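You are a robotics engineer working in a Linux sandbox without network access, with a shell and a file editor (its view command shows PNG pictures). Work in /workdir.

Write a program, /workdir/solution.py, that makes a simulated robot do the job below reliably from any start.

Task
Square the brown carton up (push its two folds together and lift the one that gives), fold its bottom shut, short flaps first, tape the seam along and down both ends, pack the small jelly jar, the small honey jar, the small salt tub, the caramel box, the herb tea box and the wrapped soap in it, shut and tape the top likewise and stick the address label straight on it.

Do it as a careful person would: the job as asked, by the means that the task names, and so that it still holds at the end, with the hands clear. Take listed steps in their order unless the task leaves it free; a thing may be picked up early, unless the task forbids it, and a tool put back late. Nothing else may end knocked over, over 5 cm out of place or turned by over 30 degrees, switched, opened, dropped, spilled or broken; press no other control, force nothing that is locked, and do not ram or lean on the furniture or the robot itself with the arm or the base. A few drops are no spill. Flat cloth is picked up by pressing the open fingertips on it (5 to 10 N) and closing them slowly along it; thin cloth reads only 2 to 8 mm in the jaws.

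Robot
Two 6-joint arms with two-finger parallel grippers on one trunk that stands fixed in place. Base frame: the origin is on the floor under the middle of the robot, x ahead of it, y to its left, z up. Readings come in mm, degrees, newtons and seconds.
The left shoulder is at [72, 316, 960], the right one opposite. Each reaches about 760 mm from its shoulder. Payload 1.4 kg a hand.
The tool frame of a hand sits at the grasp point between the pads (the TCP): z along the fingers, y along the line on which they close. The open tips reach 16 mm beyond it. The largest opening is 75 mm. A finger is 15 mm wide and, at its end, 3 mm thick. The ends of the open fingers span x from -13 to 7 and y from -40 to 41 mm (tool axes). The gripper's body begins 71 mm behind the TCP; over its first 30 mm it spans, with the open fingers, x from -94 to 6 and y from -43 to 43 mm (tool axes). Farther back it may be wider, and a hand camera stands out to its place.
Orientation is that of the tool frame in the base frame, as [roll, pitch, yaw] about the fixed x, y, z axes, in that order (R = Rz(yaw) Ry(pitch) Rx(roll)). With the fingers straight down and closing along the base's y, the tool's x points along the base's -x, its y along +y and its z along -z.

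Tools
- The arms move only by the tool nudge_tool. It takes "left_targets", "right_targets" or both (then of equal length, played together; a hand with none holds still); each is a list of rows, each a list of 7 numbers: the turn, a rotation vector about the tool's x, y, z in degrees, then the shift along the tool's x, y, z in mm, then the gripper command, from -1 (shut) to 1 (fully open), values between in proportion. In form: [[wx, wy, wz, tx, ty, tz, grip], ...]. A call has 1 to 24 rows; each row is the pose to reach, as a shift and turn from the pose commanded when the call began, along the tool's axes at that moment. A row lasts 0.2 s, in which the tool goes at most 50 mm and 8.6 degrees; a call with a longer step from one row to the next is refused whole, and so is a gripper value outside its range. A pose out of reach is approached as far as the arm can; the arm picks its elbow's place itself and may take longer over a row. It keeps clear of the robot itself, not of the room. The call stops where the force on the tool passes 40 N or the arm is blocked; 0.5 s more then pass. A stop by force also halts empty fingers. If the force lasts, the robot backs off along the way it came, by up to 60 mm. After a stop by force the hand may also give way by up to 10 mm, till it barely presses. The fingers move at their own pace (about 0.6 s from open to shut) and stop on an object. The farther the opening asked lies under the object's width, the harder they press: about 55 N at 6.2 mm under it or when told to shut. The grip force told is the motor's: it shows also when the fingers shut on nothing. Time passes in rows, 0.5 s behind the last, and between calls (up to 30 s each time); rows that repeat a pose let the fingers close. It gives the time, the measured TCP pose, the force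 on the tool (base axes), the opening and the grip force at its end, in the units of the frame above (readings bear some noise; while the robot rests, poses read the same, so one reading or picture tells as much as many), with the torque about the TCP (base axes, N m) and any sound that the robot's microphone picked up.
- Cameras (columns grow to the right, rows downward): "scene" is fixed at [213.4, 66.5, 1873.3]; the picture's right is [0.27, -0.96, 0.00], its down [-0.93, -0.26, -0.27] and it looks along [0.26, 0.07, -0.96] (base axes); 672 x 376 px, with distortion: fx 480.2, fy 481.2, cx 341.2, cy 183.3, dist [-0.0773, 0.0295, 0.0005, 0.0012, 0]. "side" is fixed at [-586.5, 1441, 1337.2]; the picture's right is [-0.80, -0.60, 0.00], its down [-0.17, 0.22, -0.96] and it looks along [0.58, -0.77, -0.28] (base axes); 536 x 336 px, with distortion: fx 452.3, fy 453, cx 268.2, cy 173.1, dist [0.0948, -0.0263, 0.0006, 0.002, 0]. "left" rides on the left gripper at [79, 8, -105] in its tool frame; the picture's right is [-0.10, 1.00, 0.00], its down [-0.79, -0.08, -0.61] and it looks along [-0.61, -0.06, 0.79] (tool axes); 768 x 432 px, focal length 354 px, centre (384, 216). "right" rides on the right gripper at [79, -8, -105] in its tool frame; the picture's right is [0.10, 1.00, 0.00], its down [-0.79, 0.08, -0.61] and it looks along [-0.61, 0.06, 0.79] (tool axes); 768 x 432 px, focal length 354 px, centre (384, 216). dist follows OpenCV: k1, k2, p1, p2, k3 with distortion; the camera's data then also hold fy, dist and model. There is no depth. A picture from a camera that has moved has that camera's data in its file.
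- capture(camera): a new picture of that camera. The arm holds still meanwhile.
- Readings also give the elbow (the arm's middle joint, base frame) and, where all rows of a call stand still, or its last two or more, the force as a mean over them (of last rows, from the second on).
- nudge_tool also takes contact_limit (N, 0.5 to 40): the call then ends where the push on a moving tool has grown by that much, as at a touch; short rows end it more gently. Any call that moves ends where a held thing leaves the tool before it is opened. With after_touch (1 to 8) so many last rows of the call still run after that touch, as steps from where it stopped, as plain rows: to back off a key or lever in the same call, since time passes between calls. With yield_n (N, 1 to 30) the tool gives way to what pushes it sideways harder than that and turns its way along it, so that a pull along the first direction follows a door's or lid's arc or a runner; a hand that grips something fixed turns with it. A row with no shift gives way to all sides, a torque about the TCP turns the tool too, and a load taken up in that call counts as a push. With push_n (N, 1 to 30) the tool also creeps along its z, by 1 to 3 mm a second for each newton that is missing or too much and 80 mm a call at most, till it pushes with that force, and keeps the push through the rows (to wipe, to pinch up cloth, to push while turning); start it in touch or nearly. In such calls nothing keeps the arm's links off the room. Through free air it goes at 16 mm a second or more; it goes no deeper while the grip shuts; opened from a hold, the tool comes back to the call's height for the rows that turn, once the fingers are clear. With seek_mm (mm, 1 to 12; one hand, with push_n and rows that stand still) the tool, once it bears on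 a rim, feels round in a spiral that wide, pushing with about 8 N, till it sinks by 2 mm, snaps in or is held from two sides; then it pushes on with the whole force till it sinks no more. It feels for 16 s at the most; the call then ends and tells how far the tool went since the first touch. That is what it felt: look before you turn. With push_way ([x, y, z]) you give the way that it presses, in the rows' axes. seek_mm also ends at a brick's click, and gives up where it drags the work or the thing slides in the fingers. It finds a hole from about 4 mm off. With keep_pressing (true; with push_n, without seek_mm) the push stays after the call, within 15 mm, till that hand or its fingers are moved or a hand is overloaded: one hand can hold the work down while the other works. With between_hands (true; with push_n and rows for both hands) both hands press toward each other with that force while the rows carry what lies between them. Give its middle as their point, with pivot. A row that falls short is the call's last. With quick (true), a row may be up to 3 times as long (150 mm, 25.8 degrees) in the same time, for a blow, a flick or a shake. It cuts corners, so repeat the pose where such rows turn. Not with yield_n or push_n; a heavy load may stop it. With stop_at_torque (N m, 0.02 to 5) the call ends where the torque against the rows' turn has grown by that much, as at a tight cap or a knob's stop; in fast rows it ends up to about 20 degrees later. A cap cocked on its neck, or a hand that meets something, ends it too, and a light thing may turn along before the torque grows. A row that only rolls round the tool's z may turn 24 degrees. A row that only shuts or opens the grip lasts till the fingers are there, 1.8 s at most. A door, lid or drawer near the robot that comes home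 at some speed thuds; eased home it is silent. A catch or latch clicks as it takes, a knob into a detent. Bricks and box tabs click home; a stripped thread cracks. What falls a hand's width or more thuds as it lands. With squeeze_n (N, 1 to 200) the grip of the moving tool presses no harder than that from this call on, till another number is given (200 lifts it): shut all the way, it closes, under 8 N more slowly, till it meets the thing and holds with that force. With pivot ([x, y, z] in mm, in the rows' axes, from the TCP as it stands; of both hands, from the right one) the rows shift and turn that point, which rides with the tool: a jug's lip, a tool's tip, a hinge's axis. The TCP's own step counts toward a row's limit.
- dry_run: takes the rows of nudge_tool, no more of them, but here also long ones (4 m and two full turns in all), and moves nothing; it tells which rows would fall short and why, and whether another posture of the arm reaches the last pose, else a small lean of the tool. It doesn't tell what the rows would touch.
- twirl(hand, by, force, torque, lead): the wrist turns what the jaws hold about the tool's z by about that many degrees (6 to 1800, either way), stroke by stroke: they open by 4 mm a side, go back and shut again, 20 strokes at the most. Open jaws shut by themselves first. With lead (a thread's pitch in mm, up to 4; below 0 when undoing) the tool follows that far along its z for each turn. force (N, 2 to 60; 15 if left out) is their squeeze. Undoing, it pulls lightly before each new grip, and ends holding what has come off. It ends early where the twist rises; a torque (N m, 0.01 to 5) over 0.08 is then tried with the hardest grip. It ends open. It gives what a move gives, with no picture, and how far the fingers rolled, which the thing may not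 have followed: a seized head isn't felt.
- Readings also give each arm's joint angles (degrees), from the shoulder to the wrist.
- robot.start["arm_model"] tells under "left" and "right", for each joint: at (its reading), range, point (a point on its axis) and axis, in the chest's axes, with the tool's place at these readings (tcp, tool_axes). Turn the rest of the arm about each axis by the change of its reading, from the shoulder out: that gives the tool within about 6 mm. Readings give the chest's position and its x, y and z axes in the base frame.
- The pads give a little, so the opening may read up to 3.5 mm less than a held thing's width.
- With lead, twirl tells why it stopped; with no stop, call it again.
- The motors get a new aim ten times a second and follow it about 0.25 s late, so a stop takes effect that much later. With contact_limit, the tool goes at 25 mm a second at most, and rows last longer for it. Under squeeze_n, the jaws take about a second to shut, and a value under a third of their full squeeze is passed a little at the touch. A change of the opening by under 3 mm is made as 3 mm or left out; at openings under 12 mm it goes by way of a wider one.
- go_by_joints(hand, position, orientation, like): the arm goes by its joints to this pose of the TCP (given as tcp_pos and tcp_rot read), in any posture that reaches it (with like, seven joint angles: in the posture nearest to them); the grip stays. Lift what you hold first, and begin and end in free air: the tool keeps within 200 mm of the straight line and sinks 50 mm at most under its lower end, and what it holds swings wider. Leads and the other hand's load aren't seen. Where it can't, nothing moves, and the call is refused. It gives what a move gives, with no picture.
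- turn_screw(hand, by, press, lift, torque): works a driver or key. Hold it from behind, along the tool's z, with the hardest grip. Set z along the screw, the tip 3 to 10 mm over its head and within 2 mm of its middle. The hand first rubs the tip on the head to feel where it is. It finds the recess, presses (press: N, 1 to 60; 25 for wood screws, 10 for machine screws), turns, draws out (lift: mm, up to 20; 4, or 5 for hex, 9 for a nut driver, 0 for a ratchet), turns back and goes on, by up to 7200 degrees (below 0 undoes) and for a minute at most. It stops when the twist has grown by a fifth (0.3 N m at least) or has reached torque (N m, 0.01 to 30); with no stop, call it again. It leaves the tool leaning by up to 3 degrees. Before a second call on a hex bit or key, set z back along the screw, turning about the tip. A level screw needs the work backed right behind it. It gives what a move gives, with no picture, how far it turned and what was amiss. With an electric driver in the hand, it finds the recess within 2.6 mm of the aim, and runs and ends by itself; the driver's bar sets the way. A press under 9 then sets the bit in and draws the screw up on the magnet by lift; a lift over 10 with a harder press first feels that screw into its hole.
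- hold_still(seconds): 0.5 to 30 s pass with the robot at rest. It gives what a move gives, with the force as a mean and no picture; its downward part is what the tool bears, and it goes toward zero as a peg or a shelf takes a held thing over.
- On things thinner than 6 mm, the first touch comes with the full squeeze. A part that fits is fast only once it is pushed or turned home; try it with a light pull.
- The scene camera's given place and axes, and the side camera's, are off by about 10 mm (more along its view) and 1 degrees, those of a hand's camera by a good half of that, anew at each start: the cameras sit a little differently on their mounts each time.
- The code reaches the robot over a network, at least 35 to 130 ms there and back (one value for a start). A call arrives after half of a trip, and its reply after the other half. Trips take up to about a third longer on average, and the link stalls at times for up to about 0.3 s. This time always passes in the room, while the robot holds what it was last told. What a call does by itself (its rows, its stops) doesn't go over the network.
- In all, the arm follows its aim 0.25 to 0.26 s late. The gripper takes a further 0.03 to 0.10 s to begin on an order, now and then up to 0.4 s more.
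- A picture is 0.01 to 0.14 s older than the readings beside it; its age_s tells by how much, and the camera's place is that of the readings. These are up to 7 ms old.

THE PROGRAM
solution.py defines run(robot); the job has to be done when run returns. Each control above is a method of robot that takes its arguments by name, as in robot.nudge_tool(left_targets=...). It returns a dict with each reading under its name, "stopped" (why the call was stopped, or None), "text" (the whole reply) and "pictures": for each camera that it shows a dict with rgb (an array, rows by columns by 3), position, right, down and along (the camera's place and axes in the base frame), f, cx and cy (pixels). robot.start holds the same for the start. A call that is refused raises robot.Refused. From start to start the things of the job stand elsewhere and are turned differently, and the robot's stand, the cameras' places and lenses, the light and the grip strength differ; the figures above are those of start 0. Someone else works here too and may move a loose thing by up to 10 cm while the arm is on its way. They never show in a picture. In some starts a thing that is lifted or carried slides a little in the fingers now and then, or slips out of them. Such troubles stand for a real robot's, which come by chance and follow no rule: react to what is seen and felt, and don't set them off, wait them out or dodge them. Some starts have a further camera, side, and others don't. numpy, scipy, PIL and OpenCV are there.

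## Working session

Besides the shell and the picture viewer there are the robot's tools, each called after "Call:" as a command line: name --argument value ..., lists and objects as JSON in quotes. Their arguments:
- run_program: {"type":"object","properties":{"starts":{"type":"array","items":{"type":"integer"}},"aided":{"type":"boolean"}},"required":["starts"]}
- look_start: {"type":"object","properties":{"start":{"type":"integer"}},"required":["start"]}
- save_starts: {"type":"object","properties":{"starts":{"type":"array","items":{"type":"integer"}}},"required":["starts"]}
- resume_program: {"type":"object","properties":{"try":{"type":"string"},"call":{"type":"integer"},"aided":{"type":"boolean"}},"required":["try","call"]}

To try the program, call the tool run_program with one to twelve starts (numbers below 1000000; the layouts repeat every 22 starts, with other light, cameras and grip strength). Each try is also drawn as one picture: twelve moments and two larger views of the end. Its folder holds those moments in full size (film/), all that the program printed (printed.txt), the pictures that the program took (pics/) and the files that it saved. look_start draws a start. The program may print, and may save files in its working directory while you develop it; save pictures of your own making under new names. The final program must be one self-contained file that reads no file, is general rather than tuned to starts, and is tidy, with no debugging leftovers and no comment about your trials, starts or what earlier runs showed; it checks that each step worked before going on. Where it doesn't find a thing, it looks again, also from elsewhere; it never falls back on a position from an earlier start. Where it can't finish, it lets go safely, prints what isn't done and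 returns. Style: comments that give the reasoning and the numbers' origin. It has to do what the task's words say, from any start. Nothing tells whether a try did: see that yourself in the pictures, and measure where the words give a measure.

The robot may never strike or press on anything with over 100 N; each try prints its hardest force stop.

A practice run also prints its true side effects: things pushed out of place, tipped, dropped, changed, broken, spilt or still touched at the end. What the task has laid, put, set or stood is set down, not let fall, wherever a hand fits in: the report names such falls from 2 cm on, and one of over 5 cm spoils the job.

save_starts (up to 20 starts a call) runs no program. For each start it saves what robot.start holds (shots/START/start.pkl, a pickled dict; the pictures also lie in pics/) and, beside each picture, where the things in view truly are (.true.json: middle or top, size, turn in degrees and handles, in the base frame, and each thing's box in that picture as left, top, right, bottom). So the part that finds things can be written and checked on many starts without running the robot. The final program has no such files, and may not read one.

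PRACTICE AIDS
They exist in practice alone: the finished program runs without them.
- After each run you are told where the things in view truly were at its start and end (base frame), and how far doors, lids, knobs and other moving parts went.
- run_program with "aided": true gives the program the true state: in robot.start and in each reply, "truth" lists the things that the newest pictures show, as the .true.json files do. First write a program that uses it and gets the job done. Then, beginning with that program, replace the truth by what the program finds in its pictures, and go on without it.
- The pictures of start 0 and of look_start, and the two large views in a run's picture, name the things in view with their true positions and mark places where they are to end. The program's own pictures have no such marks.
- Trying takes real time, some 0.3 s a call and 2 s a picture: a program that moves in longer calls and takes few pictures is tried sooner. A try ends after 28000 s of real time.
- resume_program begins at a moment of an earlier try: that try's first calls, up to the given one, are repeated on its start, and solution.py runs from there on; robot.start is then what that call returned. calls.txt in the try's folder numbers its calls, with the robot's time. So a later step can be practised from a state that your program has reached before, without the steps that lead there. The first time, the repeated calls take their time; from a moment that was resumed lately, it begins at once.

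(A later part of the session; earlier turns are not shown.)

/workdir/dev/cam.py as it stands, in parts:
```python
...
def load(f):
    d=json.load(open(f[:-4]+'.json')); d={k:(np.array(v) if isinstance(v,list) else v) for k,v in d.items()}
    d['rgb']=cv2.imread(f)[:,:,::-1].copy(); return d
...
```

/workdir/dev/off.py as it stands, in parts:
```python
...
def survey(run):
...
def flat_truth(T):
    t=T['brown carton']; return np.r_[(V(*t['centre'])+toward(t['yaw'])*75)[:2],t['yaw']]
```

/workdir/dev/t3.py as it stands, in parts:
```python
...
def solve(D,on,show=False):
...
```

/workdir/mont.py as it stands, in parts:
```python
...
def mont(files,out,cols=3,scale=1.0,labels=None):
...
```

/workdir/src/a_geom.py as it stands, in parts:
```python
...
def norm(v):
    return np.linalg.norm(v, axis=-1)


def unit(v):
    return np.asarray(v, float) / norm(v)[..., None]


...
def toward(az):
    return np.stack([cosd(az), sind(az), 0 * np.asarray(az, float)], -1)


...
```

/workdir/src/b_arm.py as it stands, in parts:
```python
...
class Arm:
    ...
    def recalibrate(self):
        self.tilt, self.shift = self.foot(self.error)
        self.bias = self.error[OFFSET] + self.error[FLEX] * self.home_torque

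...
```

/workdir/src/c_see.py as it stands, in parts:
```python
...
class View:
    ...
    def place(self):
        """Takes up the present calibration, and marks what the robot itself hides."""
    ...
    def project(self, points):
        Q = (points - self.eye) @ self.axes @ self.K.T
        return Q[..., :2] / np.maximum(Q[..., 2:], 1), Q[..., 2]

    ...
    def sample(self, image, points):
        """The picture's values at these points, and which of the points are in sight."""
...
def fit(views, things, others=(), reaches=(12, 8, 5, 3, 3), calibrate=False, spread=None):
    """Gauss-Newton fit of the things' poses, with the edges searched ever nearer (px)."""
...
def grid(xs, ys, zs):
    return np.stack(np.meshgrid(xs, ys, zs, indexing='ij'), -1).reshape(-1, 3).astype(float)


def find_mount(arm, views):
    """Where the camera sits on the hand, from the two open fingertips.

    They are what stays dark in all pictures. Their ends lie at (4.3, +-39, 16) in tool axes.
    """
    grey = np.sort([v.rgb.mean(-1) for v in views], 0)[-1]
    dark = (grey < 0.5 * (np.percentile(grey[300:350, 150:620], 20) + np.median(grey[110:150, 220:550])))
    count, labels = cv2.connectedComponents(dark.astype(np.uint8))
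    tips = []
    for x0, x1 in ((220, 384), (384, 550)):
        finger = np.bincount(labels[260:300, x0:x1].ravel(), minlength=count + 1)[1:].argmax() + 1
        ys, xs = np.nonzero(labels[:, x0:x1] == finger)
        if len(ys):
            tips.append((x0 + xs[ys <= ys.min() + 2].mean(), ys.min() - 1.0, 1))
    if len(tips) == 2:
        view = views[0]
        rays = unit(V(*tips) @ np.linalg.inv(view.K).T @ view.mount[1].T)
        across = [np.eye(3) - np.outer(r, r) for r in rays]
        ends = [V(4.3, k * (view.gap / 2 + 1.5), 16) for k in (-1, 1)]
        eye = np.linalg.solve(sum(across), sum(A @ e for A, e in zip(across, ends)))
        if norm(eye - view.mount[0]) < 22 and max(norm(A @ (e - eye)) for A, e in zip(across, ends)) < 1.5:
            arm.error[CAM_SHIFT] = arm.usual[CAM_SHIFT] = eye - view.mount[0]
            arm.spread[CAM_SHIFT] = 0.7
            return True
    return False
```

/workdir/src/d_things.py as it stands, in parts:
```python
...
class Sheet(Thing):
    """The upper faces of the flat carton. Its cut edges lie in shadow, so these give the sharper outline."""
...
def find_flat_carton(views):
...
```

View /workdir/v/a.png

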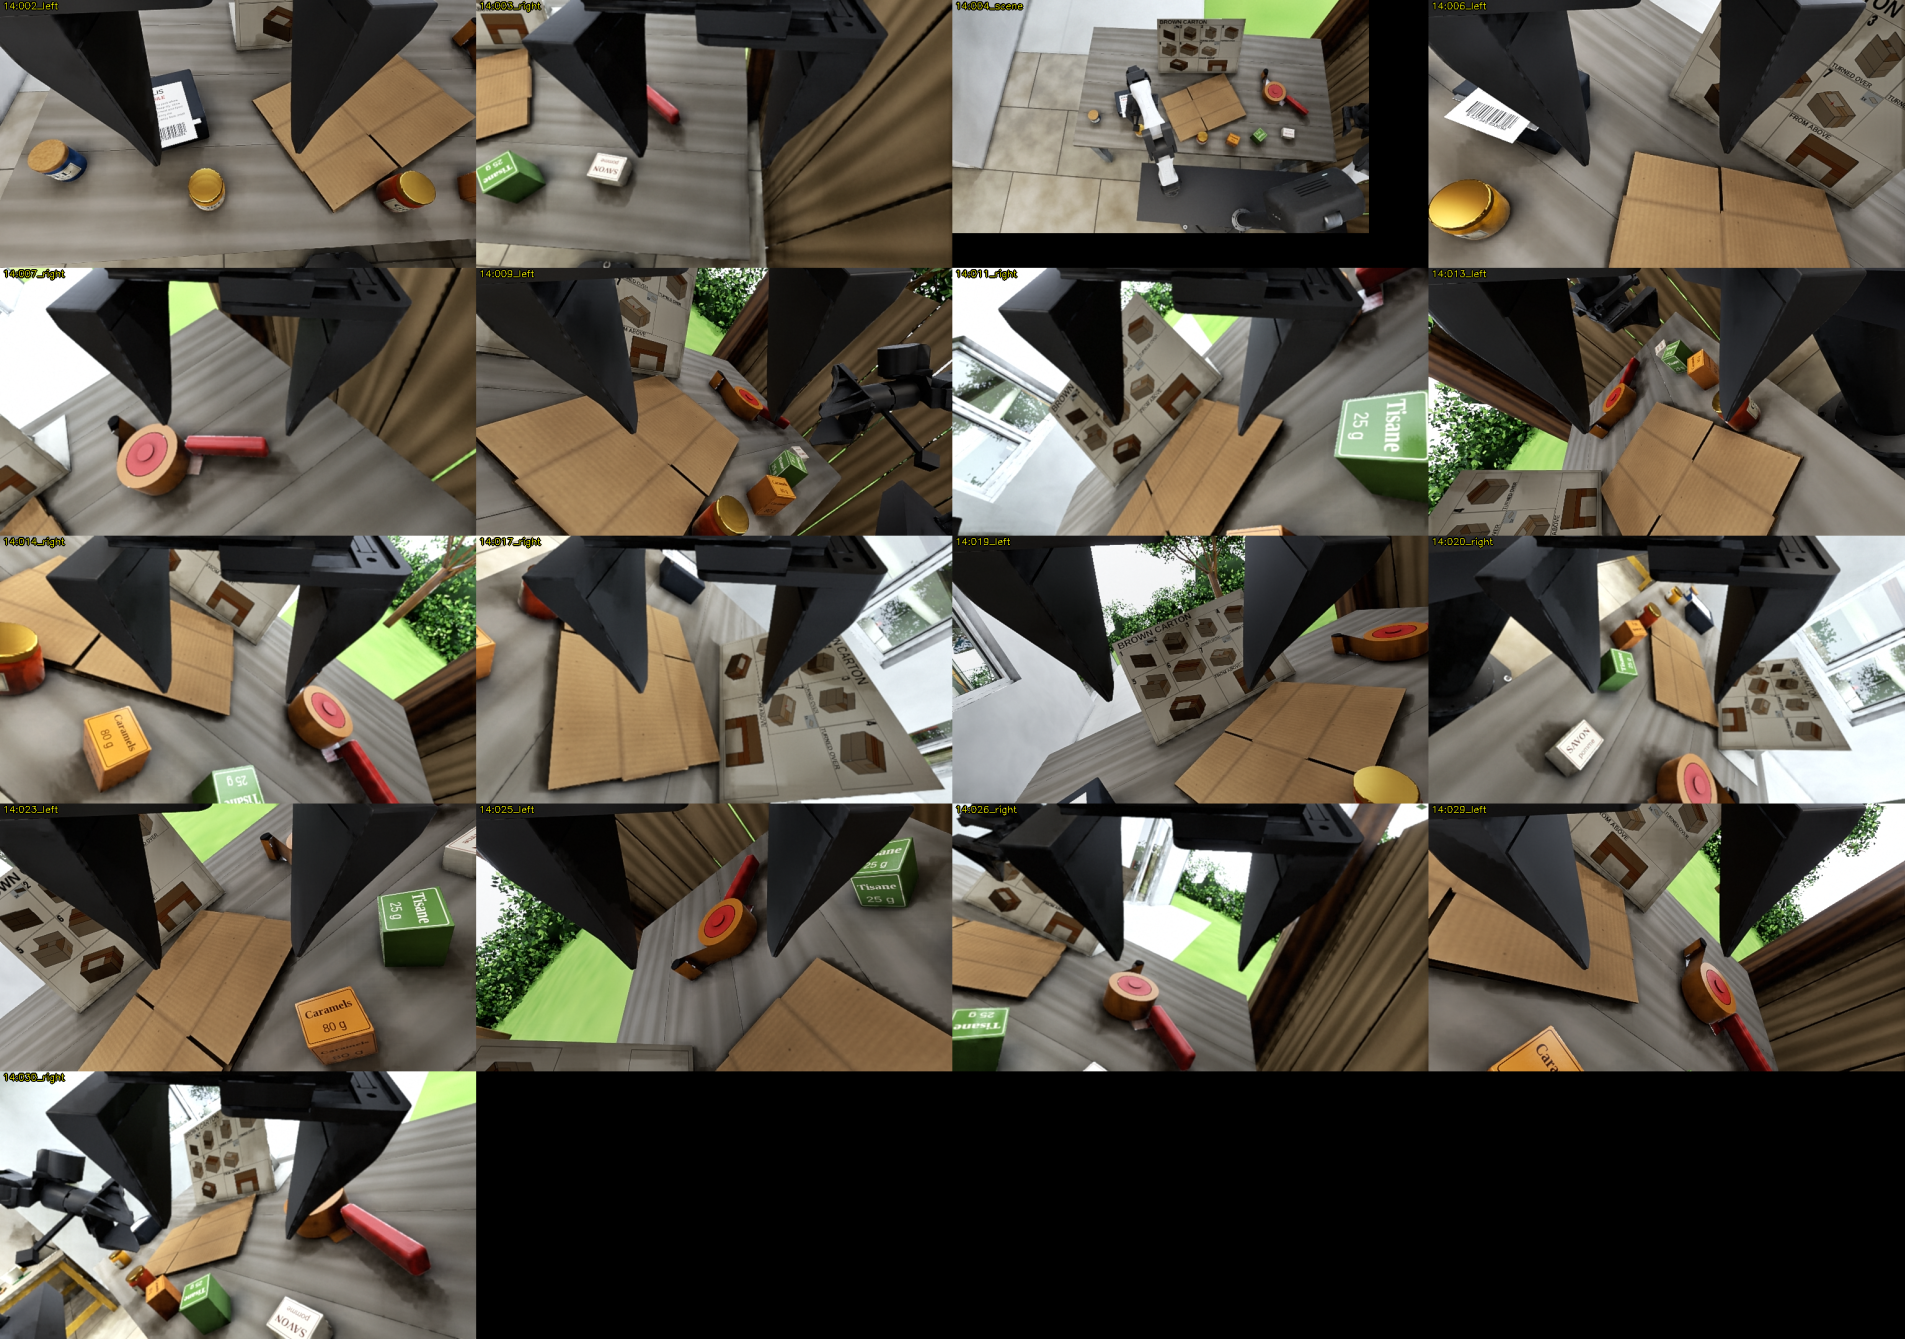

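```bash
cd /workdir/dev; export OMP_NUM_THREADS=1 OPENBLAS_NUM_THREADS=1; cat > t2.py <<'E'
from off import *
ims=[]
for s in (1,5,7,9,14,18):
    b,views,T=survey(f'055_start{s}')
    for a in b.arms:
        vs=[v for v in views if v.arm is a]
        ok=find_mount(a,vs); print(s,a.name,ok,a.error[CAM_SHIFT],vs[0].mount[0])
        g=np.sort([v.rgb.mean(-1) for v in vs],0)[-1]
        ims.append(cv2.cvtColor(np.clip(g*100,0,255).astype(np.uint8),cv2.COLOR_GRAY2BGR)[100:330,180:590])
    if s==14:
        for k,t in T.items(): print(k,{a:b for a,b in t.items() if a not in('name','box')})
mont(ims,'/workdir/v/a.png',4,1)
E
python3 t2.py
```

```text
1 left True [-1.3 -9.3  2.4] [  79.     7.8 -103.9]
1 right True [-0.  -1.5  0.7] [  79.8   -7.2 -104.1]
5 left True [0.2 3.6 2.3] [  79.2    7.9 -104. ]
5 right True [-4.4 -0.5 -3.6] [  80.4   -7.7 -104.5]
7 left True [-6.5  0.1  6.3] [  79.3    8.4 -104.3]
7 right True [-12.5   3.2   8.5] [  80.2   -7.9 -104.4]
9 left True [-0.9  2.7  4.1] [  79.2    7.6 -103.9]
9 right True [ 7.3 -1.8 -9.5] [  78.8   -8.1 -104.3]
14 left False [0. 0. 0.] [  79.     8.1 -104.4]
14 right True [-7.6 -6.2  1.3] [  80.    -8.  -104.5]
brown carton {'centre': [459.0, 228.0, 722.0], 'size': [220.0, 101.0, 4.0], 'yaw': -63.0, 'tilt': 0, 'foot_top_z': [720.0, 723.0]}
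small jelly jar {'centre': [320.0, 163.0, 751.0], 'size': [52.0, 51.0, 62.0], 'yaw': -97.0, 'tilt': 0, 'foot_top_z': [720.0, 782.0]}
brown carton inside {'top': [419.0, 208.0, 798.0], 'size': [208.0, 138.0], 'yaw': -63.0}
small honey jar {'centre': [337.0, 466.0, 751.0], 'size': [52.0, 51.0, 62.0], 'yaw': -79.0, 'tilt': 0, 'foot_top_z': [720.0, 782.0]}
small salt tub {'centre': [395.0, 702.0, 750.0], 'size': [51.0, 50.0, 60.0], 'yaw': -75.0, 'tilt': 0, 'foot_top_z': [720.0, 780.0]}
caramel box {'centre': [318.0, 17.0, 750.0], 'size': [52.0, 40.0, 60.0], 'yaw': -112.0, 'tilt': 0, 'foot_top_z': [720.0, 780.0]}
herb tea box {'centre': [345.0, -109.0, 752.0], 'size': [50.0, 50.0, 64.0], 'yaw': 135.0, 'tilt': 0, 'foot_top_z': [720.0, 784.0]}
wrapped soap {'centre': [372.0, -259.0, 737.0], 'size': [54.0, 42.0, 34.0], 'yaw': 83.0, 'tilt': 0, 'foot_top_z': [720.0, 754.0]}
address label {'centre': [450.0, 529.0, 795.0], 'size': [76.0, 114.0, 0.0], 'yaw': -74.0, 'tilt': 0, 'foot_top_z': [794.0, 796.0]}
label feeder {'centre': [475.0, 537.0, 757.0], 'size': [120.0, 118.0, 75.0], 'yaw': -74.0, 'tilt': 0, 'foot_top_z': [720.0, 795.0]}
brown carton left bottom flap {'centre': [368.0, 221.0, 728.0], 'handles': [[352.0, 187.0, 729.0]], 'moves': 'turns', 'axis': [0.45, -0.89, 0.03], 'pivot': [402.0, 239.0, 728.0], 'now': 0.0, 'shut_open': [90.0, 0.0]}
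brown carton left wall {'centre': [443.0, 259.0, 728.0], 'moves': 'turns', 'axis': [-0.89, -0.45, 0.0], 'pivot': [477.0, 192.0, 729.0], 'now': 2.0, 'shut_open': [90.0, 0.0]}
brown carton left top flap {'centre': [519.0, 297.0, 728.0], 'handles': [[546.0, 311.0, 728.0]], 'moves': 'turns', 'axis': [-0.45, 0.89, -0.03], 'pivot': [485.0, 280.0, 728.0], 'now': 0.0, 'shut_open': [90.0, 0.0]}
brown carton front bottom flap {'centre': [380.0, 188.0, 722.0], 'handles': [[337.0, 207.0, 722.0]], 'moves': 'turns', 'axis': [-0.45, 0.89, 0.0], 'pivot': [414.0, 205.0, 722.0], 'now': 0.0, 'shut_open': [90.0, 0.0]}
brown carton front top flap {'centre': [539.0, 268.0, 722.0], 'handles': [[565.0, 281.0, 722.0]], 'moves': 'turns', 'axis': [0.45, -0.89, 0.0], 'pivot': [504.0, 251.0, 722.0], 'now': 0.0, 'shut_open': [90.0, 0.0]}
red tape gun {'centre': [564.0, -232.0, 749.0], 'size': [307.0, 125.0, 58.0], 'yaw': 50.0, 'tilt': 0, 'foot_top_z': [720.0, 778.0], 'handles': [[517.0, -314.0, 749.0]]}
brown carton back bottom flap {'centre': [447.0, 54.0, 731.0], 'handles': [[436.0, 9.0, 731.0]], 'moves': 'turns', 'axis': [0.45, -0.89, 0.0], 'pivot': [481.0, 71.0, 731.0], 'now': 0.0, 'shut_open': [90.0, 0.0]}
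brown carton back wall {'centre': [526.0, 94.0, 731.0], 'moves': 'turns', 'axis': [-0.89, -0.45, 0.0], 'pivot': [575.0, -4.0, 729.0], 'now': 178.0, 'shut_open': [90.0, 0.0]}
brown carton right wall {'centre': [542.0, 62.0, 724.0], 'moves': 'turns', 'axis': [-0.89, -0.45, 0.0], 'pivot': [508.0, 130.0, 723.0], 'now': 2.0, 'shut_open': [90.0, 0.0]}
brown carton right bottom flap {'centre': [466.0, 25.0, 724.0], 'handles': [[429.0, 33.0, 724.0]], 'moves': 'turns', 'axis': [-0.45, 0.89, -0.03], 'pivot': [500.0, 42.0, 724.0], 'now': -0.0, 'shut_open': [90.0, 0.0]}
brown carton back top flap {'centre': [606.0, 134.0, 731.0], 'handles': [[632.0, 147.0, 731.0]], 'moves': 'turns', 'axis': [-0.45, 0.89, 0.0], 'pivot': [572.0, 117.0, 731.0], 'now': 0.0, 'shut_open': [90.0, 0.0]}
brown carton right top flap {'centre': [618.0, 101.0, 724.0], 'handles': [[644.0, 114.0, 724.0]], 'moves': 'turns', 'axis': [0.45, -0.89, 0.03], 'pivot': [584.0, 83.0, 724.0], 'now': -0.0, 'shut_open': [90.0, 0.0]}
18 left True [-4.9 -2.   8. ] [  80.     8.  -104.3]
18 right True [-6.   3.5 -7.5] [  80.3   -8.6 -103.4]
```

View /workdir/v/a.png

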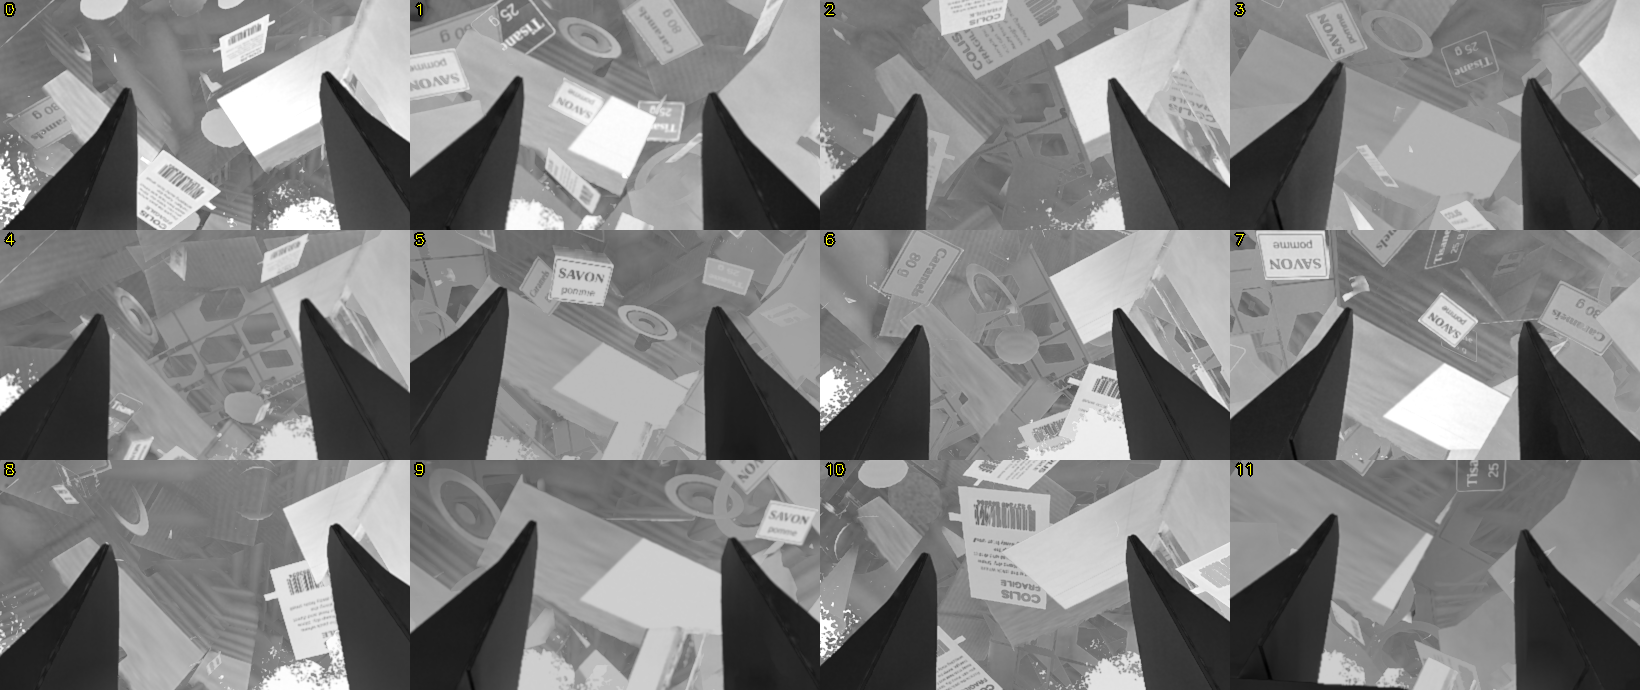

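```bash
cd /workdir/dev; export OMP_NUM_THREADS=1 OPENBLAS_NUM_THREADS=1; sed -i 's/norm(eye - view.mount\[0\]) < 22/norm(eye - view.mount[0]) < 40/' ../src/c_see.py
cat >> off.py <<'E'
def calibrated(run):
    b,views,T=survey(run); f=f'/workdir/dev/cache_{run}.pkl'
    if os.path.exists(f):
        E,x=pickle.load(open(f,'rb'))
        for a,e in zip(b.arms,E): a.error[:]=e; a.recalibrate()
        b.scene_error[:]=E[2]; c=Sheet('flat carton',lit_card,x)
    else:
        for a in b.arms: assert find_mount(a,[v for v in views if v.arm is a])
        for v in views: v.place()
        c=find_flat_carton(views[:3])
        for R in((40,30,20,12),(8,5,3,3)):
            fit(views,[c],reaches=R,calibrate=True)
            for v in views: v.place()
        pickle.dump(([a.error for a in b.arms]+[b.scene_error],c.x),open(f,'wb'))
    for v in views: v.place()
    return b,views,T,c
E
cat > t2.py <<'E'
from off import *
from collections import defaultdict
D=defaultdict(list); crops=defaultdict(list)
for s in (1,5,7,9,14,18):
    b,views,T,c=calibrated(f'055_start{s}'); print(s,c.x-flat_truth(T),b.left.error[CAM_SHIFT])
    for k in ('small jelly jar','small honey jar','small salt tub','caramel box','herb tea box','wrapped soap','address label','label feeder','red tape gun'):
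        t=T[k]; C=V(*t['centre']); sz=t['size']; got=[]
        for v in views:
            px,d=v.project(C); r=int(v.K[0,0]*max(sz[:2])*(.95 if max(sz)<100 else .7)/max(d,1)); u,w=px.astype(int)
            if d>60 and r<u<v.raw.shape[1]-r and r<w<v.raw.shape[0]-r and v.hidden[w-r:w+r,u-r:u+r].mean()<.12:
                im=np.clip(v.rgb[w-r:w+r,u-r:u+r]*120,0,255).astype(np.uint8)[::-1,::-1,::-1]; got.append((r,cv2.resize(im,(150,150))))
        got.sort(key=lambda g:-g[0]); got=[g[1] for g in got]; got=(got[:2]+[np.zeros((150,150,3),np.uint8)]*2)[:2]; crops[k]+=got
mont(sum(crops.values(),[]),'/workdir/v/a.png',12,1)
E
python3 t2.py
```

```text
1 [0.2 2.1 0.6] [-0.9 -9.1  2.3]Traceback (most recent call last):
  File "/workdir/dev/t2.py", line 7, in <module>
    t=T[k]; C=V(*t['centre']); sz=t['size']; got=[]
      ~^^^
KeyError: 'label feeder'
```

View /workdir/v/a.png

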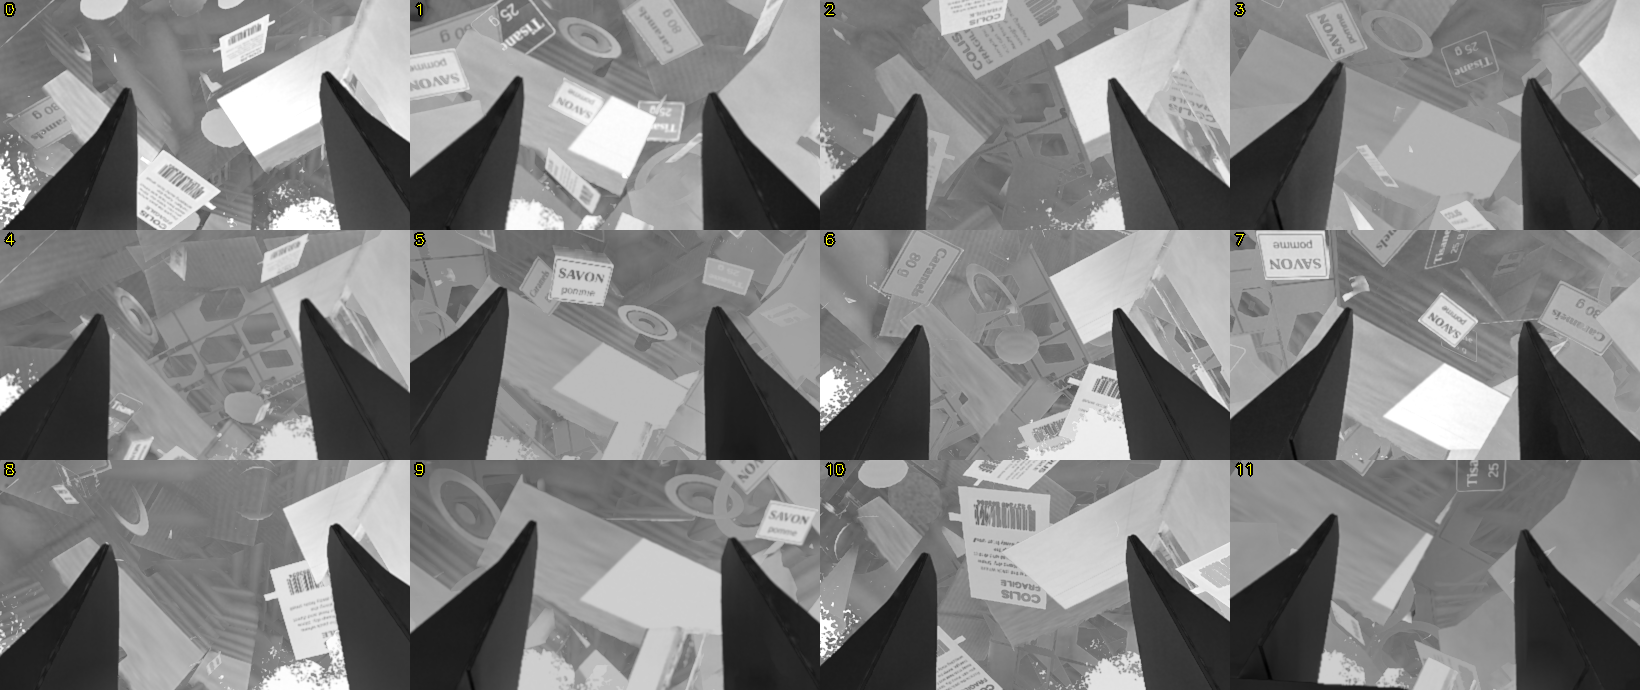

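```bash
cd /workdir/dev; export OMP_NUM_THREADS=1 OPENBLAS_NUM_THREADS=1; ls ../shots; ls ../shots/5 ../shots/5/pics; cat >> off.py <<'E'
import json
def layout(s):
    T={}
    for d in glob.glob('/workdir/shots/*'):
        if int(os.path.basename(d))%22==s%22:
            for f in glob.glob(d+'/pics/*.true.json'):
                j=json.load(open(f)); T.update({t['name']:t for t in (j if isinstance(j,list) else j['things'])})
    return T
E
python3 - <<'E'
from off import *
for s in range(22):
    T=layout(s); o=f'{s:2d} '
    for k in ('small jelly jar','small honey jar','small salt tub','caramel box','herb tea box','wrapped soap','address label','red tape gun'):
        t=T.get(k); o+=f"{k.split()[-2][:3]} {t['centre'][0]:3.0f},{t['centre'][1]:4.0f}"+(f",{t['yaw']:4.0f} " if k[0] in 'ar' else ' ') if t else ' '*13
    print(o,flat_truth(T).round() if 'brown carton' in T else '')
print([k for k in T if 'carton' not in k])
E
```

```text
0
1
10
11
12
13
14
15
16
17
18
19
2
20
21
22
23
24
25
3
4
5
6
7
8
9
../shots/5:
pics
start.pkl

../shots/5/pics:
000_left.json
000_left.png
000_left.true.json
000_right.json
000_right.png
000_right.true.json
000_scene.json
000_scene.png
000_scene.true.json
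000_side.json
000_side.png
000_side.true.json
 0 jel 340, 425 hon 504, 555 sal 410, 564 car 331,-255 tea 400,-237 wra 400,-404 add 555, 435, -90 tap 599,-241,  45  [485. 100. -90.]
 1 jel 438, 242 hon 545, 364 sal 525, 496 car 377, -52 tea 419,-373 wra 419,-461 add 659, 353, -99               [ 526. -114. -100.]
 2 jel 498, 254 hon 543, 456 sal 417, 254 car 398,-213 tea 437,-357 wra 412,-453 add 698, 325,-122               [523. -33. -76.]
 3 jel 370, 397 hon 318, 270 sal 610, 221 car 320,-263 tea 301,-369 wra 303,-492 add 503, 386, -78               [380. -16. -78.]
 4 jel 358, 284 hon 567, 372 sal 332, 403 car 315,-237 tea 315,-417 wra 310,-554 add 563, 261,-111               [ 445.  -35. -113.]
 5 jel 425, 487 hon 332, 524 sal 342, 341 car 320,-279 tea 358,-371 wra 341,-502 add 467, 282,-115               [399. -30. -71.]
 6 jel 363, 373 hon 444, 340 sal 410, 467 car 422,-165 tea 364,-297 wra 390,-438 add 622, 353, -63 tap 632,-326,  33  [417. 103. -93.]
 7 jel 590, 434 hon 643, 581 sal 486, 562 car 494,-109 tea 486,-194 wra 491,-340 add 747, 434, -96 tap 700,-235,  46  [ 528.  121. -102.]
 8 jel 352, 292 hon 559, 305 sal 415, 390 car 382,-146 tea 357,-278 wra 398,-442 add 578, 424, -72               [466.  59. -61.]
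 9 jel 419, 429 hon 410, 520 sal 551, 598 car 364,   2 tea 366,-135 wra 386,-399 add 563, 470, -73               [521. 109. -54.]
10 jel 508, 632 hon 442, 427 sal 437, 659 car 340,-223 tea 360, -93 wra 357,-330 add 555, 485, -90 tap 599,-191,  45  
11 jel 503, 304 hon 534, 448 sal 443, 480 car 431,-258 tea 385,-334 wra 442,-435 add 657, 318, -59               [ 540.    8. -100.]
12 jel 409, 344 hon 318, 343 sal 325, 498 car 338,-197 tea 325,-322 wra 316,-418 add 634, 353, -98               [349.  39. -86.]
13 jel 520, 467 hon 360, 385 sal 430, 295 car 397,-253 tea 379,-349 wra 381,-507 add 585, 334, -88               [446.   4. -99.]
14 jel 320, 163 hon 337, 466 sal 395, 702 car 318,  17 tea 345,-109 wra 372,-259 add 450, 529, -74               [493. 161. -63.]
15 jel 414, 375 hon 424, 482 sal 605, 549 car 449,-266 tea 405,-102 wra 424,-353 add 705, 433,-123               [ 500.  119. -101.]
16 jel 539, 518 hon 384, 335 sal 412, 531 car 450,-200 tea 382,-212 wra 409,-370 add 605, 385, -90               [ 533.   47. -107.]
17 jel 433, 266 hon 507, 452 sal 341, 399 car 333,-496 tea 327,-334 wra 347,-421 add 555, 335, -90               [485.   0. -90.]
18 jel 445, 200 hon 308, 252 sal 325, 332 car 330,-249 tea 310,-385 wra 309,-497 add 524, 322, -61               [435. -68. -63.]
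19 jel 362, 387 hon 395, 480 sal 480, 237 car 290,-399 tea 350,-337 wra 277,-161 add 505, 335, -90               [435.   0. -90.]
20 jel 356, 400 hon 409, 287 sal 439, 444 car 404,-231 tea 364, -42 wra 388,-375 add 553, 422, -73               [563.  32. -90.]
21 jel 390, 220 hon 477, 449 sal 429, 598 car 467,-246 tea 449, -97 wra 432,-338 add 676, 423, -74 tap 656,-286,  52  
['small jelly jar', 'small honey jar', 'small salt tub', 'caramel box', 'herb tea box', 'wrapped soap', 'address label', 'red tape gun']
```

```bash
cd /workdir/dev; export OMP_NUM_THREADS=1 OPENBLAS_NUM_THREADS=1; sed -i "s/'label feeder',//; s/t=T\[k\]; C=V/T={**layout(s),**T}; t=T.get(k,T['address label']); C=V/" t2.py; python3 t2.py
```

```text
1 [0.2 2.1 0.6] [-0.9 -9.1  2.3]
5 [0.7 2.8 0.2] [0.3 3.7 2. ]
7 [-1.3  0.3  0.5] [-6.3  0.5  5.8]
9 [-0.9  4.  -0.3] [0.1 2.4 3.9]
14 [-0.9 -2.4 -0.5] [-12.4  -7.1  16.7]
18 [ 1.1 -0.2  0.5] [-3.8 -2.   7.9]
```

View /workdir/v/a.png

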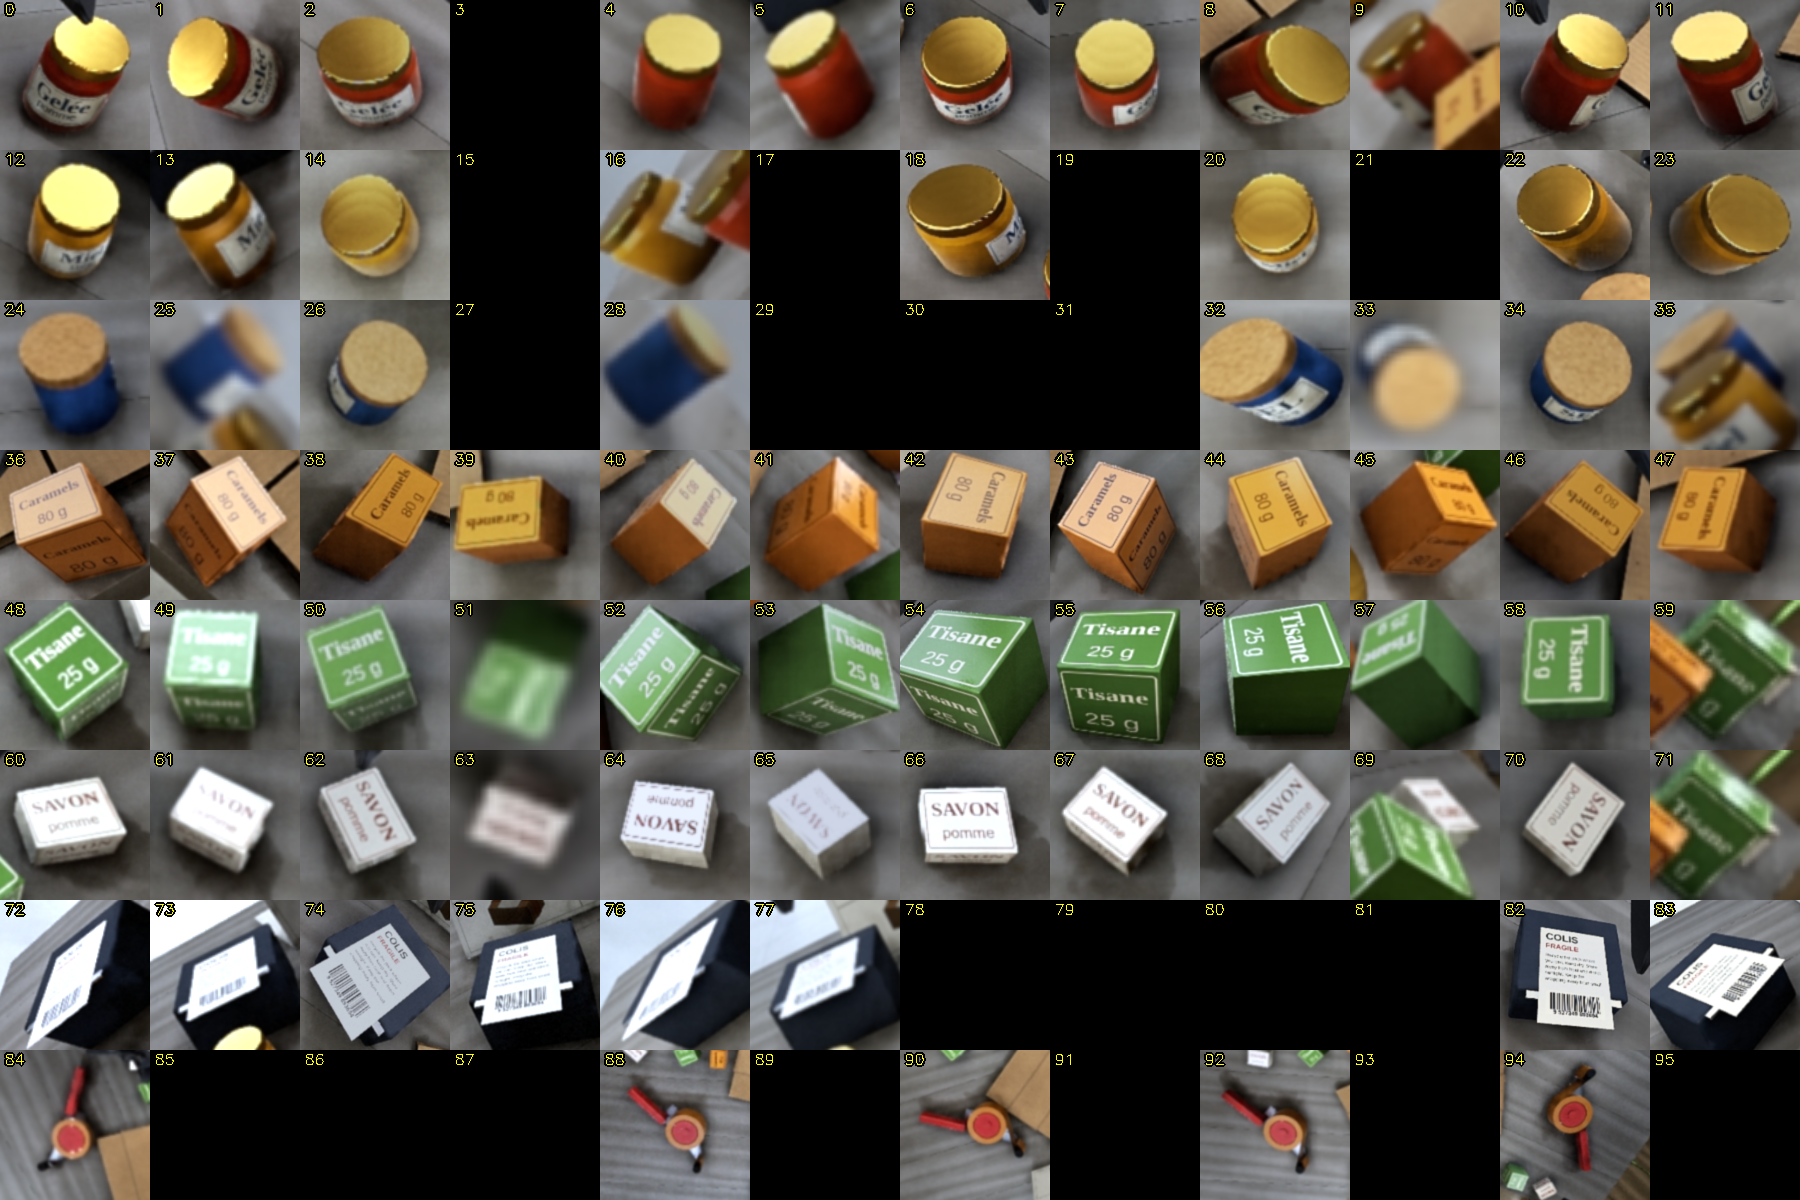

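```bash
cd /workdir/dev; export OMP_NUM_THREADS=1 OPENBLAS_NUM_THREADS=1; cat > t2.py <<'E'
from off import *
from collections import defaultdict
D=defaultdict(list)
def feats(v,P):
    c,seen=v.sample(v.rgb,P); c=c[seen]; r,g,b=c.T; t=r+g+b+.3; return np.c_[(r-b)/t,(2*g-r-b)/t,t/3.3]
for s in (1,5,7,9,14,18):
    b,views,T,c=calibrated(f'055_start{s}'); T={**layout(s),**T}
    for v in views:
        for k in ('small jelly jar','small honey jar','small salt tub','caramel box','herb tea box','wrapped soap','address label'):
            t=T[k]; C=V(*t['centre']); sz=t['size']
            if norm(C-v.eye)>(450 if v.arm else 2000): continue
            top=C+Z*sz[2]/2+grid((-12,0,12),(-12,0,12),[0]); D[k,'top'].append(feats(v,top))
            d=unit((v.eye-C)*LEVEL)
            if norm((v.eye-C)*LEVEL)>.6*(v.eye[2]-C[2]) and sz[2]: D[k,'side'].append(feats(v,np.array([C+rot(Z,a)@d*22+Z*z for a in(-30,0,30) for z in(-.3*sz[2],0,.15*sz[2])])))
            if k[0]=='a': D['feeder','top'].append(feats(v,C+grid((-50,50),(0,30,60),[0])@rot(Z,t['yaw']).T))
        t=T.get('red tape gun')
        if t:
            H=V(*t['handles'][0]); G=rot(Z,t['yaw'])
            if norm(H-v.eye)<(500 if v.arm else 2000):
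                D['gun','handle'].append(feats(v,H+grid((-30,0,30),[0],[10])@G.T)); D['gun','hub'].append(feats(v,H+grid((120,145),(15,35),[24])@G.T)); D['gun','ring'].append(feats(v,H+(V(133,25,24)+46*toward(np.arange(0,360,60)))@G.T))
        D['card','top'].append(feats(v,c.p+grid((-80,0,80),(-80,80),[10])))
        D['table','top'].append(feats(v,grid((420,520,620,700),(-520,620),[720])))
np.set_printoptions(precision=2)
for k,f in D.items():
    f=np.concatenate(f); print(k,len(f),*np.percentile(f,(5,25,50,75,95),axis=0).T)
E
python3 t2.py
```

```text
('small jelly jar', 'top') 211 [0.13 0.2  0.24 0.29 0.34] [0.06 0.1  0.12 0.13 0.14] [0.64 0.97 1.31 1.53 1.87]
('small jelly jar', 'side') 129 [0.02 0.05 0.42 0.54 0.58] [-0.43 -0.37 -0.27  0.01  0.03] [0.24 0.3  0.4  0.82 1.03]
('card', 'top') 419 [0.13 0.14 0.15 0.16 0.18] [0.   0.01 0.01 0.02 0.03] [0.87 0.99 1.06 1.15 1.28]
('table', 'top') 172 [-0.03 -0.01  0.01  0.15  0.45] [-0.36 -0.01 -0.    0.01  0.03] [0.26 0.57 0.84 1.1  1.4 ]
('herb tea box', 'top') 275 [-0.03 -0.01  0.01  0.04  0.07] [0.03 0.1  0.16 0.27 0.37] [0.89 1.06 1.3  1.53 1.84]
('wrapped soap', 'top') 180 [-0.03 -0.02 -0.01  0.01  0.03] [-0.03 -0.02 -0.01 -0.    0.01] [1.3  1.57 1.72 1.95 2.1 ]
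('small honey jar', 'top') 116 [0.14 0.19 0.29 0.33 0.36] [0.08 0.09 0.11 0.13 0.14] [0.63 0.82 1.04 1.53 2.07]
('small honey jar', 'side') 54 [0.01 0.07 0.25 0.43 0.48] [-0.01  0.01  0.03  0.07  0.11] [0.44 0.57 0.72 1.   1.22]
('small salt tub', 'top') 68 [0.15 0.16 0.17 0.19 0.21] [0.01 0.03 0.04 0.04 0.06] [1.11 1.17 1.23 1.37 1.43]
('small salt tub', 'side') 9 [-0.34 -0.22 -0.16 -0.06 -0.05] [-0.12 -0.08 -0.07 -0.02 -0.01] [0.5  0.62 0.72 1.2  1.47]
('caramel box', 'top') 288 [0.09 0.14 0.29 0.35 0.38] [-0.01  0.01  0.03  0.06  0.08] [0.91 1.13 1.29 1.56 1.72]
('address label', 'top') 155 [-0.05 -0.04 -0.03 -0.01  0.01] [-0.01 -0.01 -0.    0.    0.01] [1.61 1.81 1.93 2.14 2.32]
('feeder', 'top') 93 [-0.14 -0.12 -0.12 -0.11 -0.1 ] [-0.05 -0.04 -0.04 -0.03 -0.03] [0.52 0.55 0.6  0.63 0.71]
('gun', 'handle') 67 [0.15 0.22 0.3  0.39 0.49] [-0.48 -0.41 -0.31 -0.28 -0.21] [0.59 0.75 0.89 1.07 1.18]
('gun', 'hub') 87 [0.1  0.18 0.24 0.31 0.42] [-0.44 -0.35 -0.29 -0.23 -0.15] [0.67 0.84 0.97 1.13 1.33]
('gun', 'ring') 130 [0.05 0.11 0.15 0.22 0.34] [-0.05 -0.02 -0.01 -0.01  0.  ] [0.98 1.13 1.25 1.46 1.62]
('caramel box', 'side') 161 [0.26 0.36 0.4  0.43 0.49] [-0.13 -0.07 -0.06 -0.05 -0.04] [0.19 0.41 0.52 0.6  0.72]
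('herb tea box', 'side') 167 [0.03 0.06 0.08 0.1  0.14] [0.12 0.28 0.34 0.38 0.4 ] [0.24 0.34 0.45 0.59 0.88]
('wrapped soap', 'side') 69 [-0.01  0.02  0.02  0.04  0.06] [-0.02 -0.01  0.01  0.01  0.02] [0.54 0.65 0.81 1.07 1.5 ]
```

```bash
cd /workdir/dev; export OMP_NUM_THREADS=1 OPENBLAS_NUM_THREADS=1; cat > t2.py <<'E'
from off import *
b,views,T,c=calibrated('055_start14')
ims=[np.clip(views[i].rgb*140,0,255).astype(np.uint8)[:,:,::-1] for i in (2,6,10,11)]
mont(ims,'/workdir/v/a.png',2,1.25)
E
python3 t2.py
```

```text
(no output)
```

View /workdir/v/a.png

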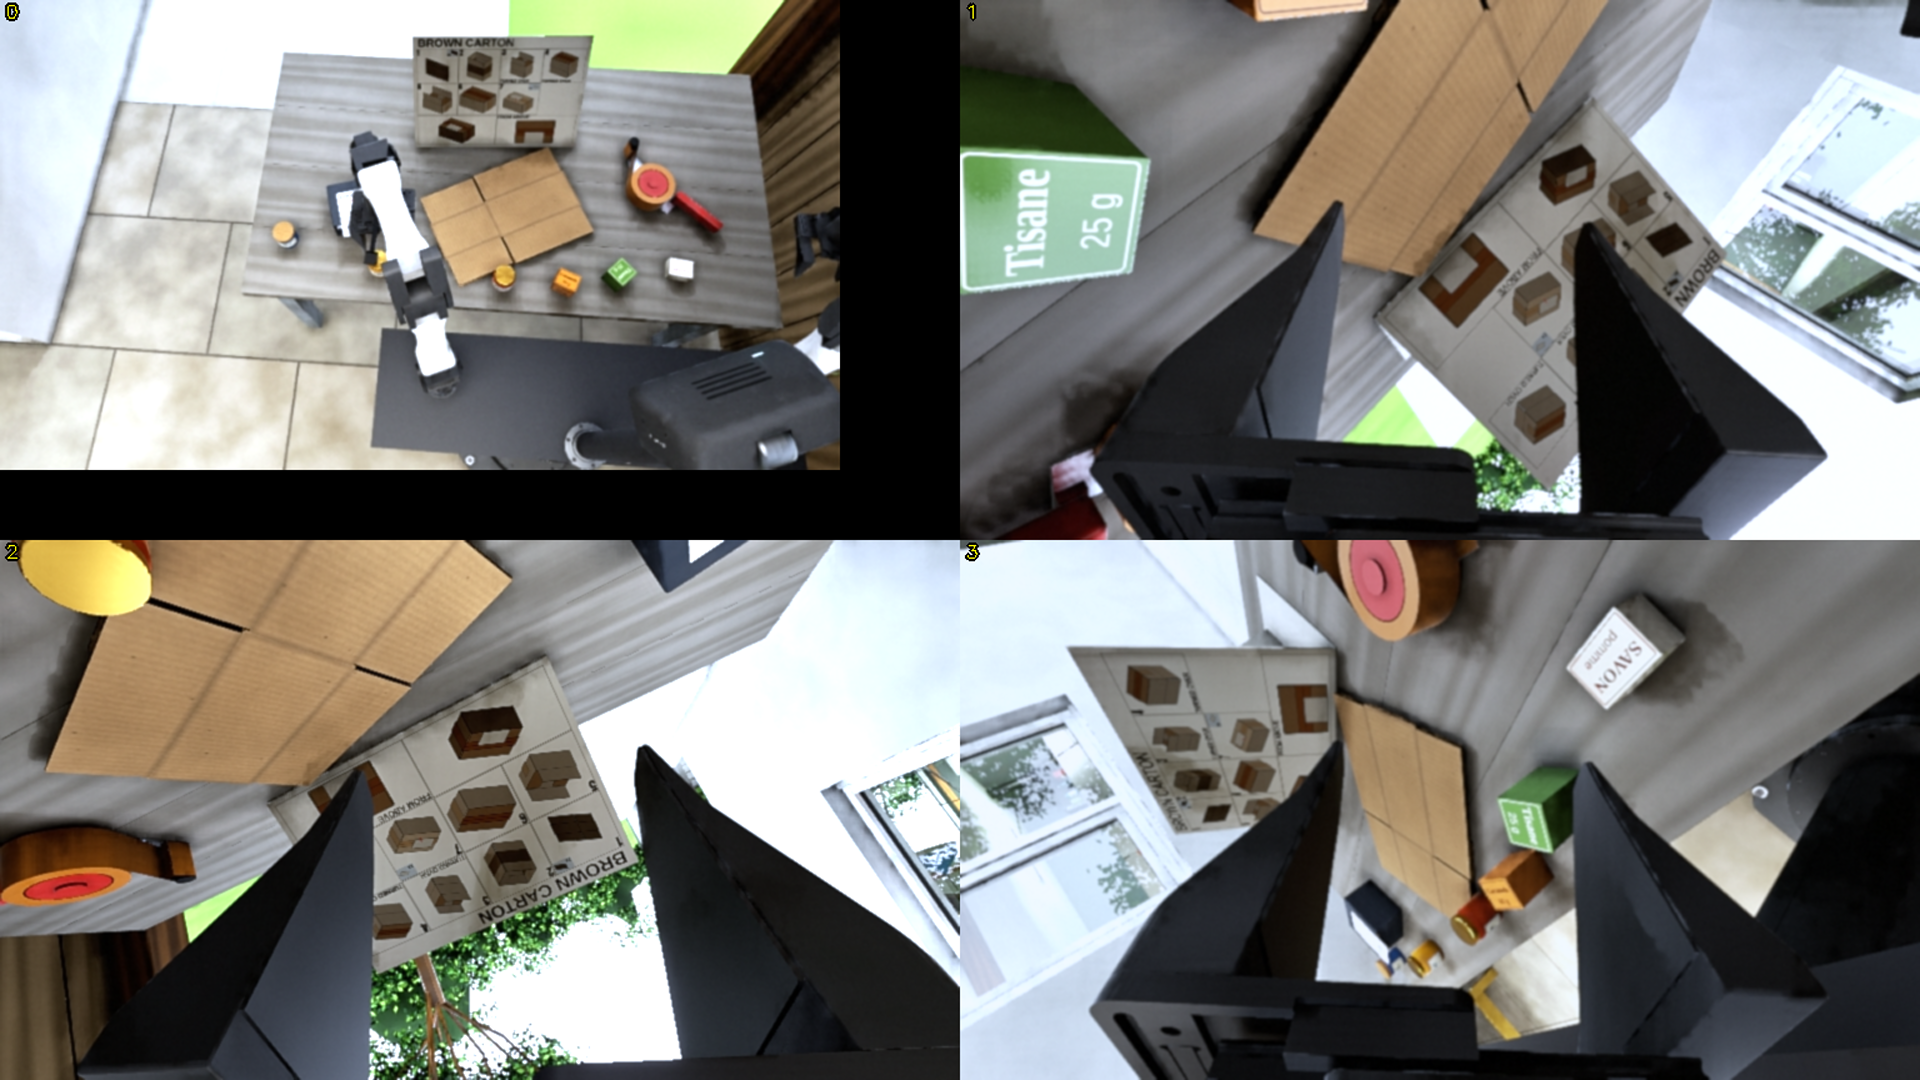

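```bash
cd /workdir/dev; export OMP_NUM_THREADS=1 OPENBLAS_NUM_THREADS=1; cat > t2.py <<'E'
from off import *
b,views,T,c=calibrated('055_start14')
O={2:(0,0),6:(960,0),10:(0,540),11:(960,540)}
def tri(obs):
    A=0;g=0
    for i,p in obs:
        r=unit(views[i].ray(np.array([(V(*p)-O[i])/1.25]))[0]); M=np.eye(3)-np.outer(r,r); A=A+M; g=g+M@views[i].eye
    return np.linalg.solve(A,g)
tl=tri([(2,(413,37)),(6,(1727,263))]); tr=tri([(2,(593,37)),(6,(1550,488)),(11,(1068,647))]); bl=tri([(2,(415,148)),(6,(1592,98)),(10,(548,657))]); br=tri([(2,(573,147)),(6,(1373,317)),(10,(267,803)),(11,(1335,648))])
print(tl,tr,bl,br)
o=(bl+br)/2; u=unit(br-bl+tr-tl); w=unit(tl+tr-bl-br); print(o,u*100,w*100,norm(br-bl),norm(tl-bl),norm(tr-br))
U,W=np.meshgrid(np.arange(-200,200,1.),np.arange(330,-20,-1.)); P=o+U[...,None]*u+W[...,None]*w; ims=[]
for i in(2,6,10,13):
    x,s=views[i].sample(views[i].rgb,P); ims.append(np.clip(x*s[...,None]*170,0,255).astype(np.uint8)[:,:,::-1]); ims.append(cv2.cvtColor((views[i].sample(views[i].map(card),P)[0]*s*255).astype(np.uint8),8))
mont(ims,'/workdir/v/a.png',4,1)
E
python3 t2.py
```

```text
[814.3 400.6 988.9] [836.7  -5.1 983.5] [663.9 397.3 729.8] [691.6 -15.  726.3]
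[677.7 191.1 728.1] [  6.1 -99.8  -1.1] [49.7  2.2 86.8] 413.22779957986967 299.6588492052491 295.4361660036613
```

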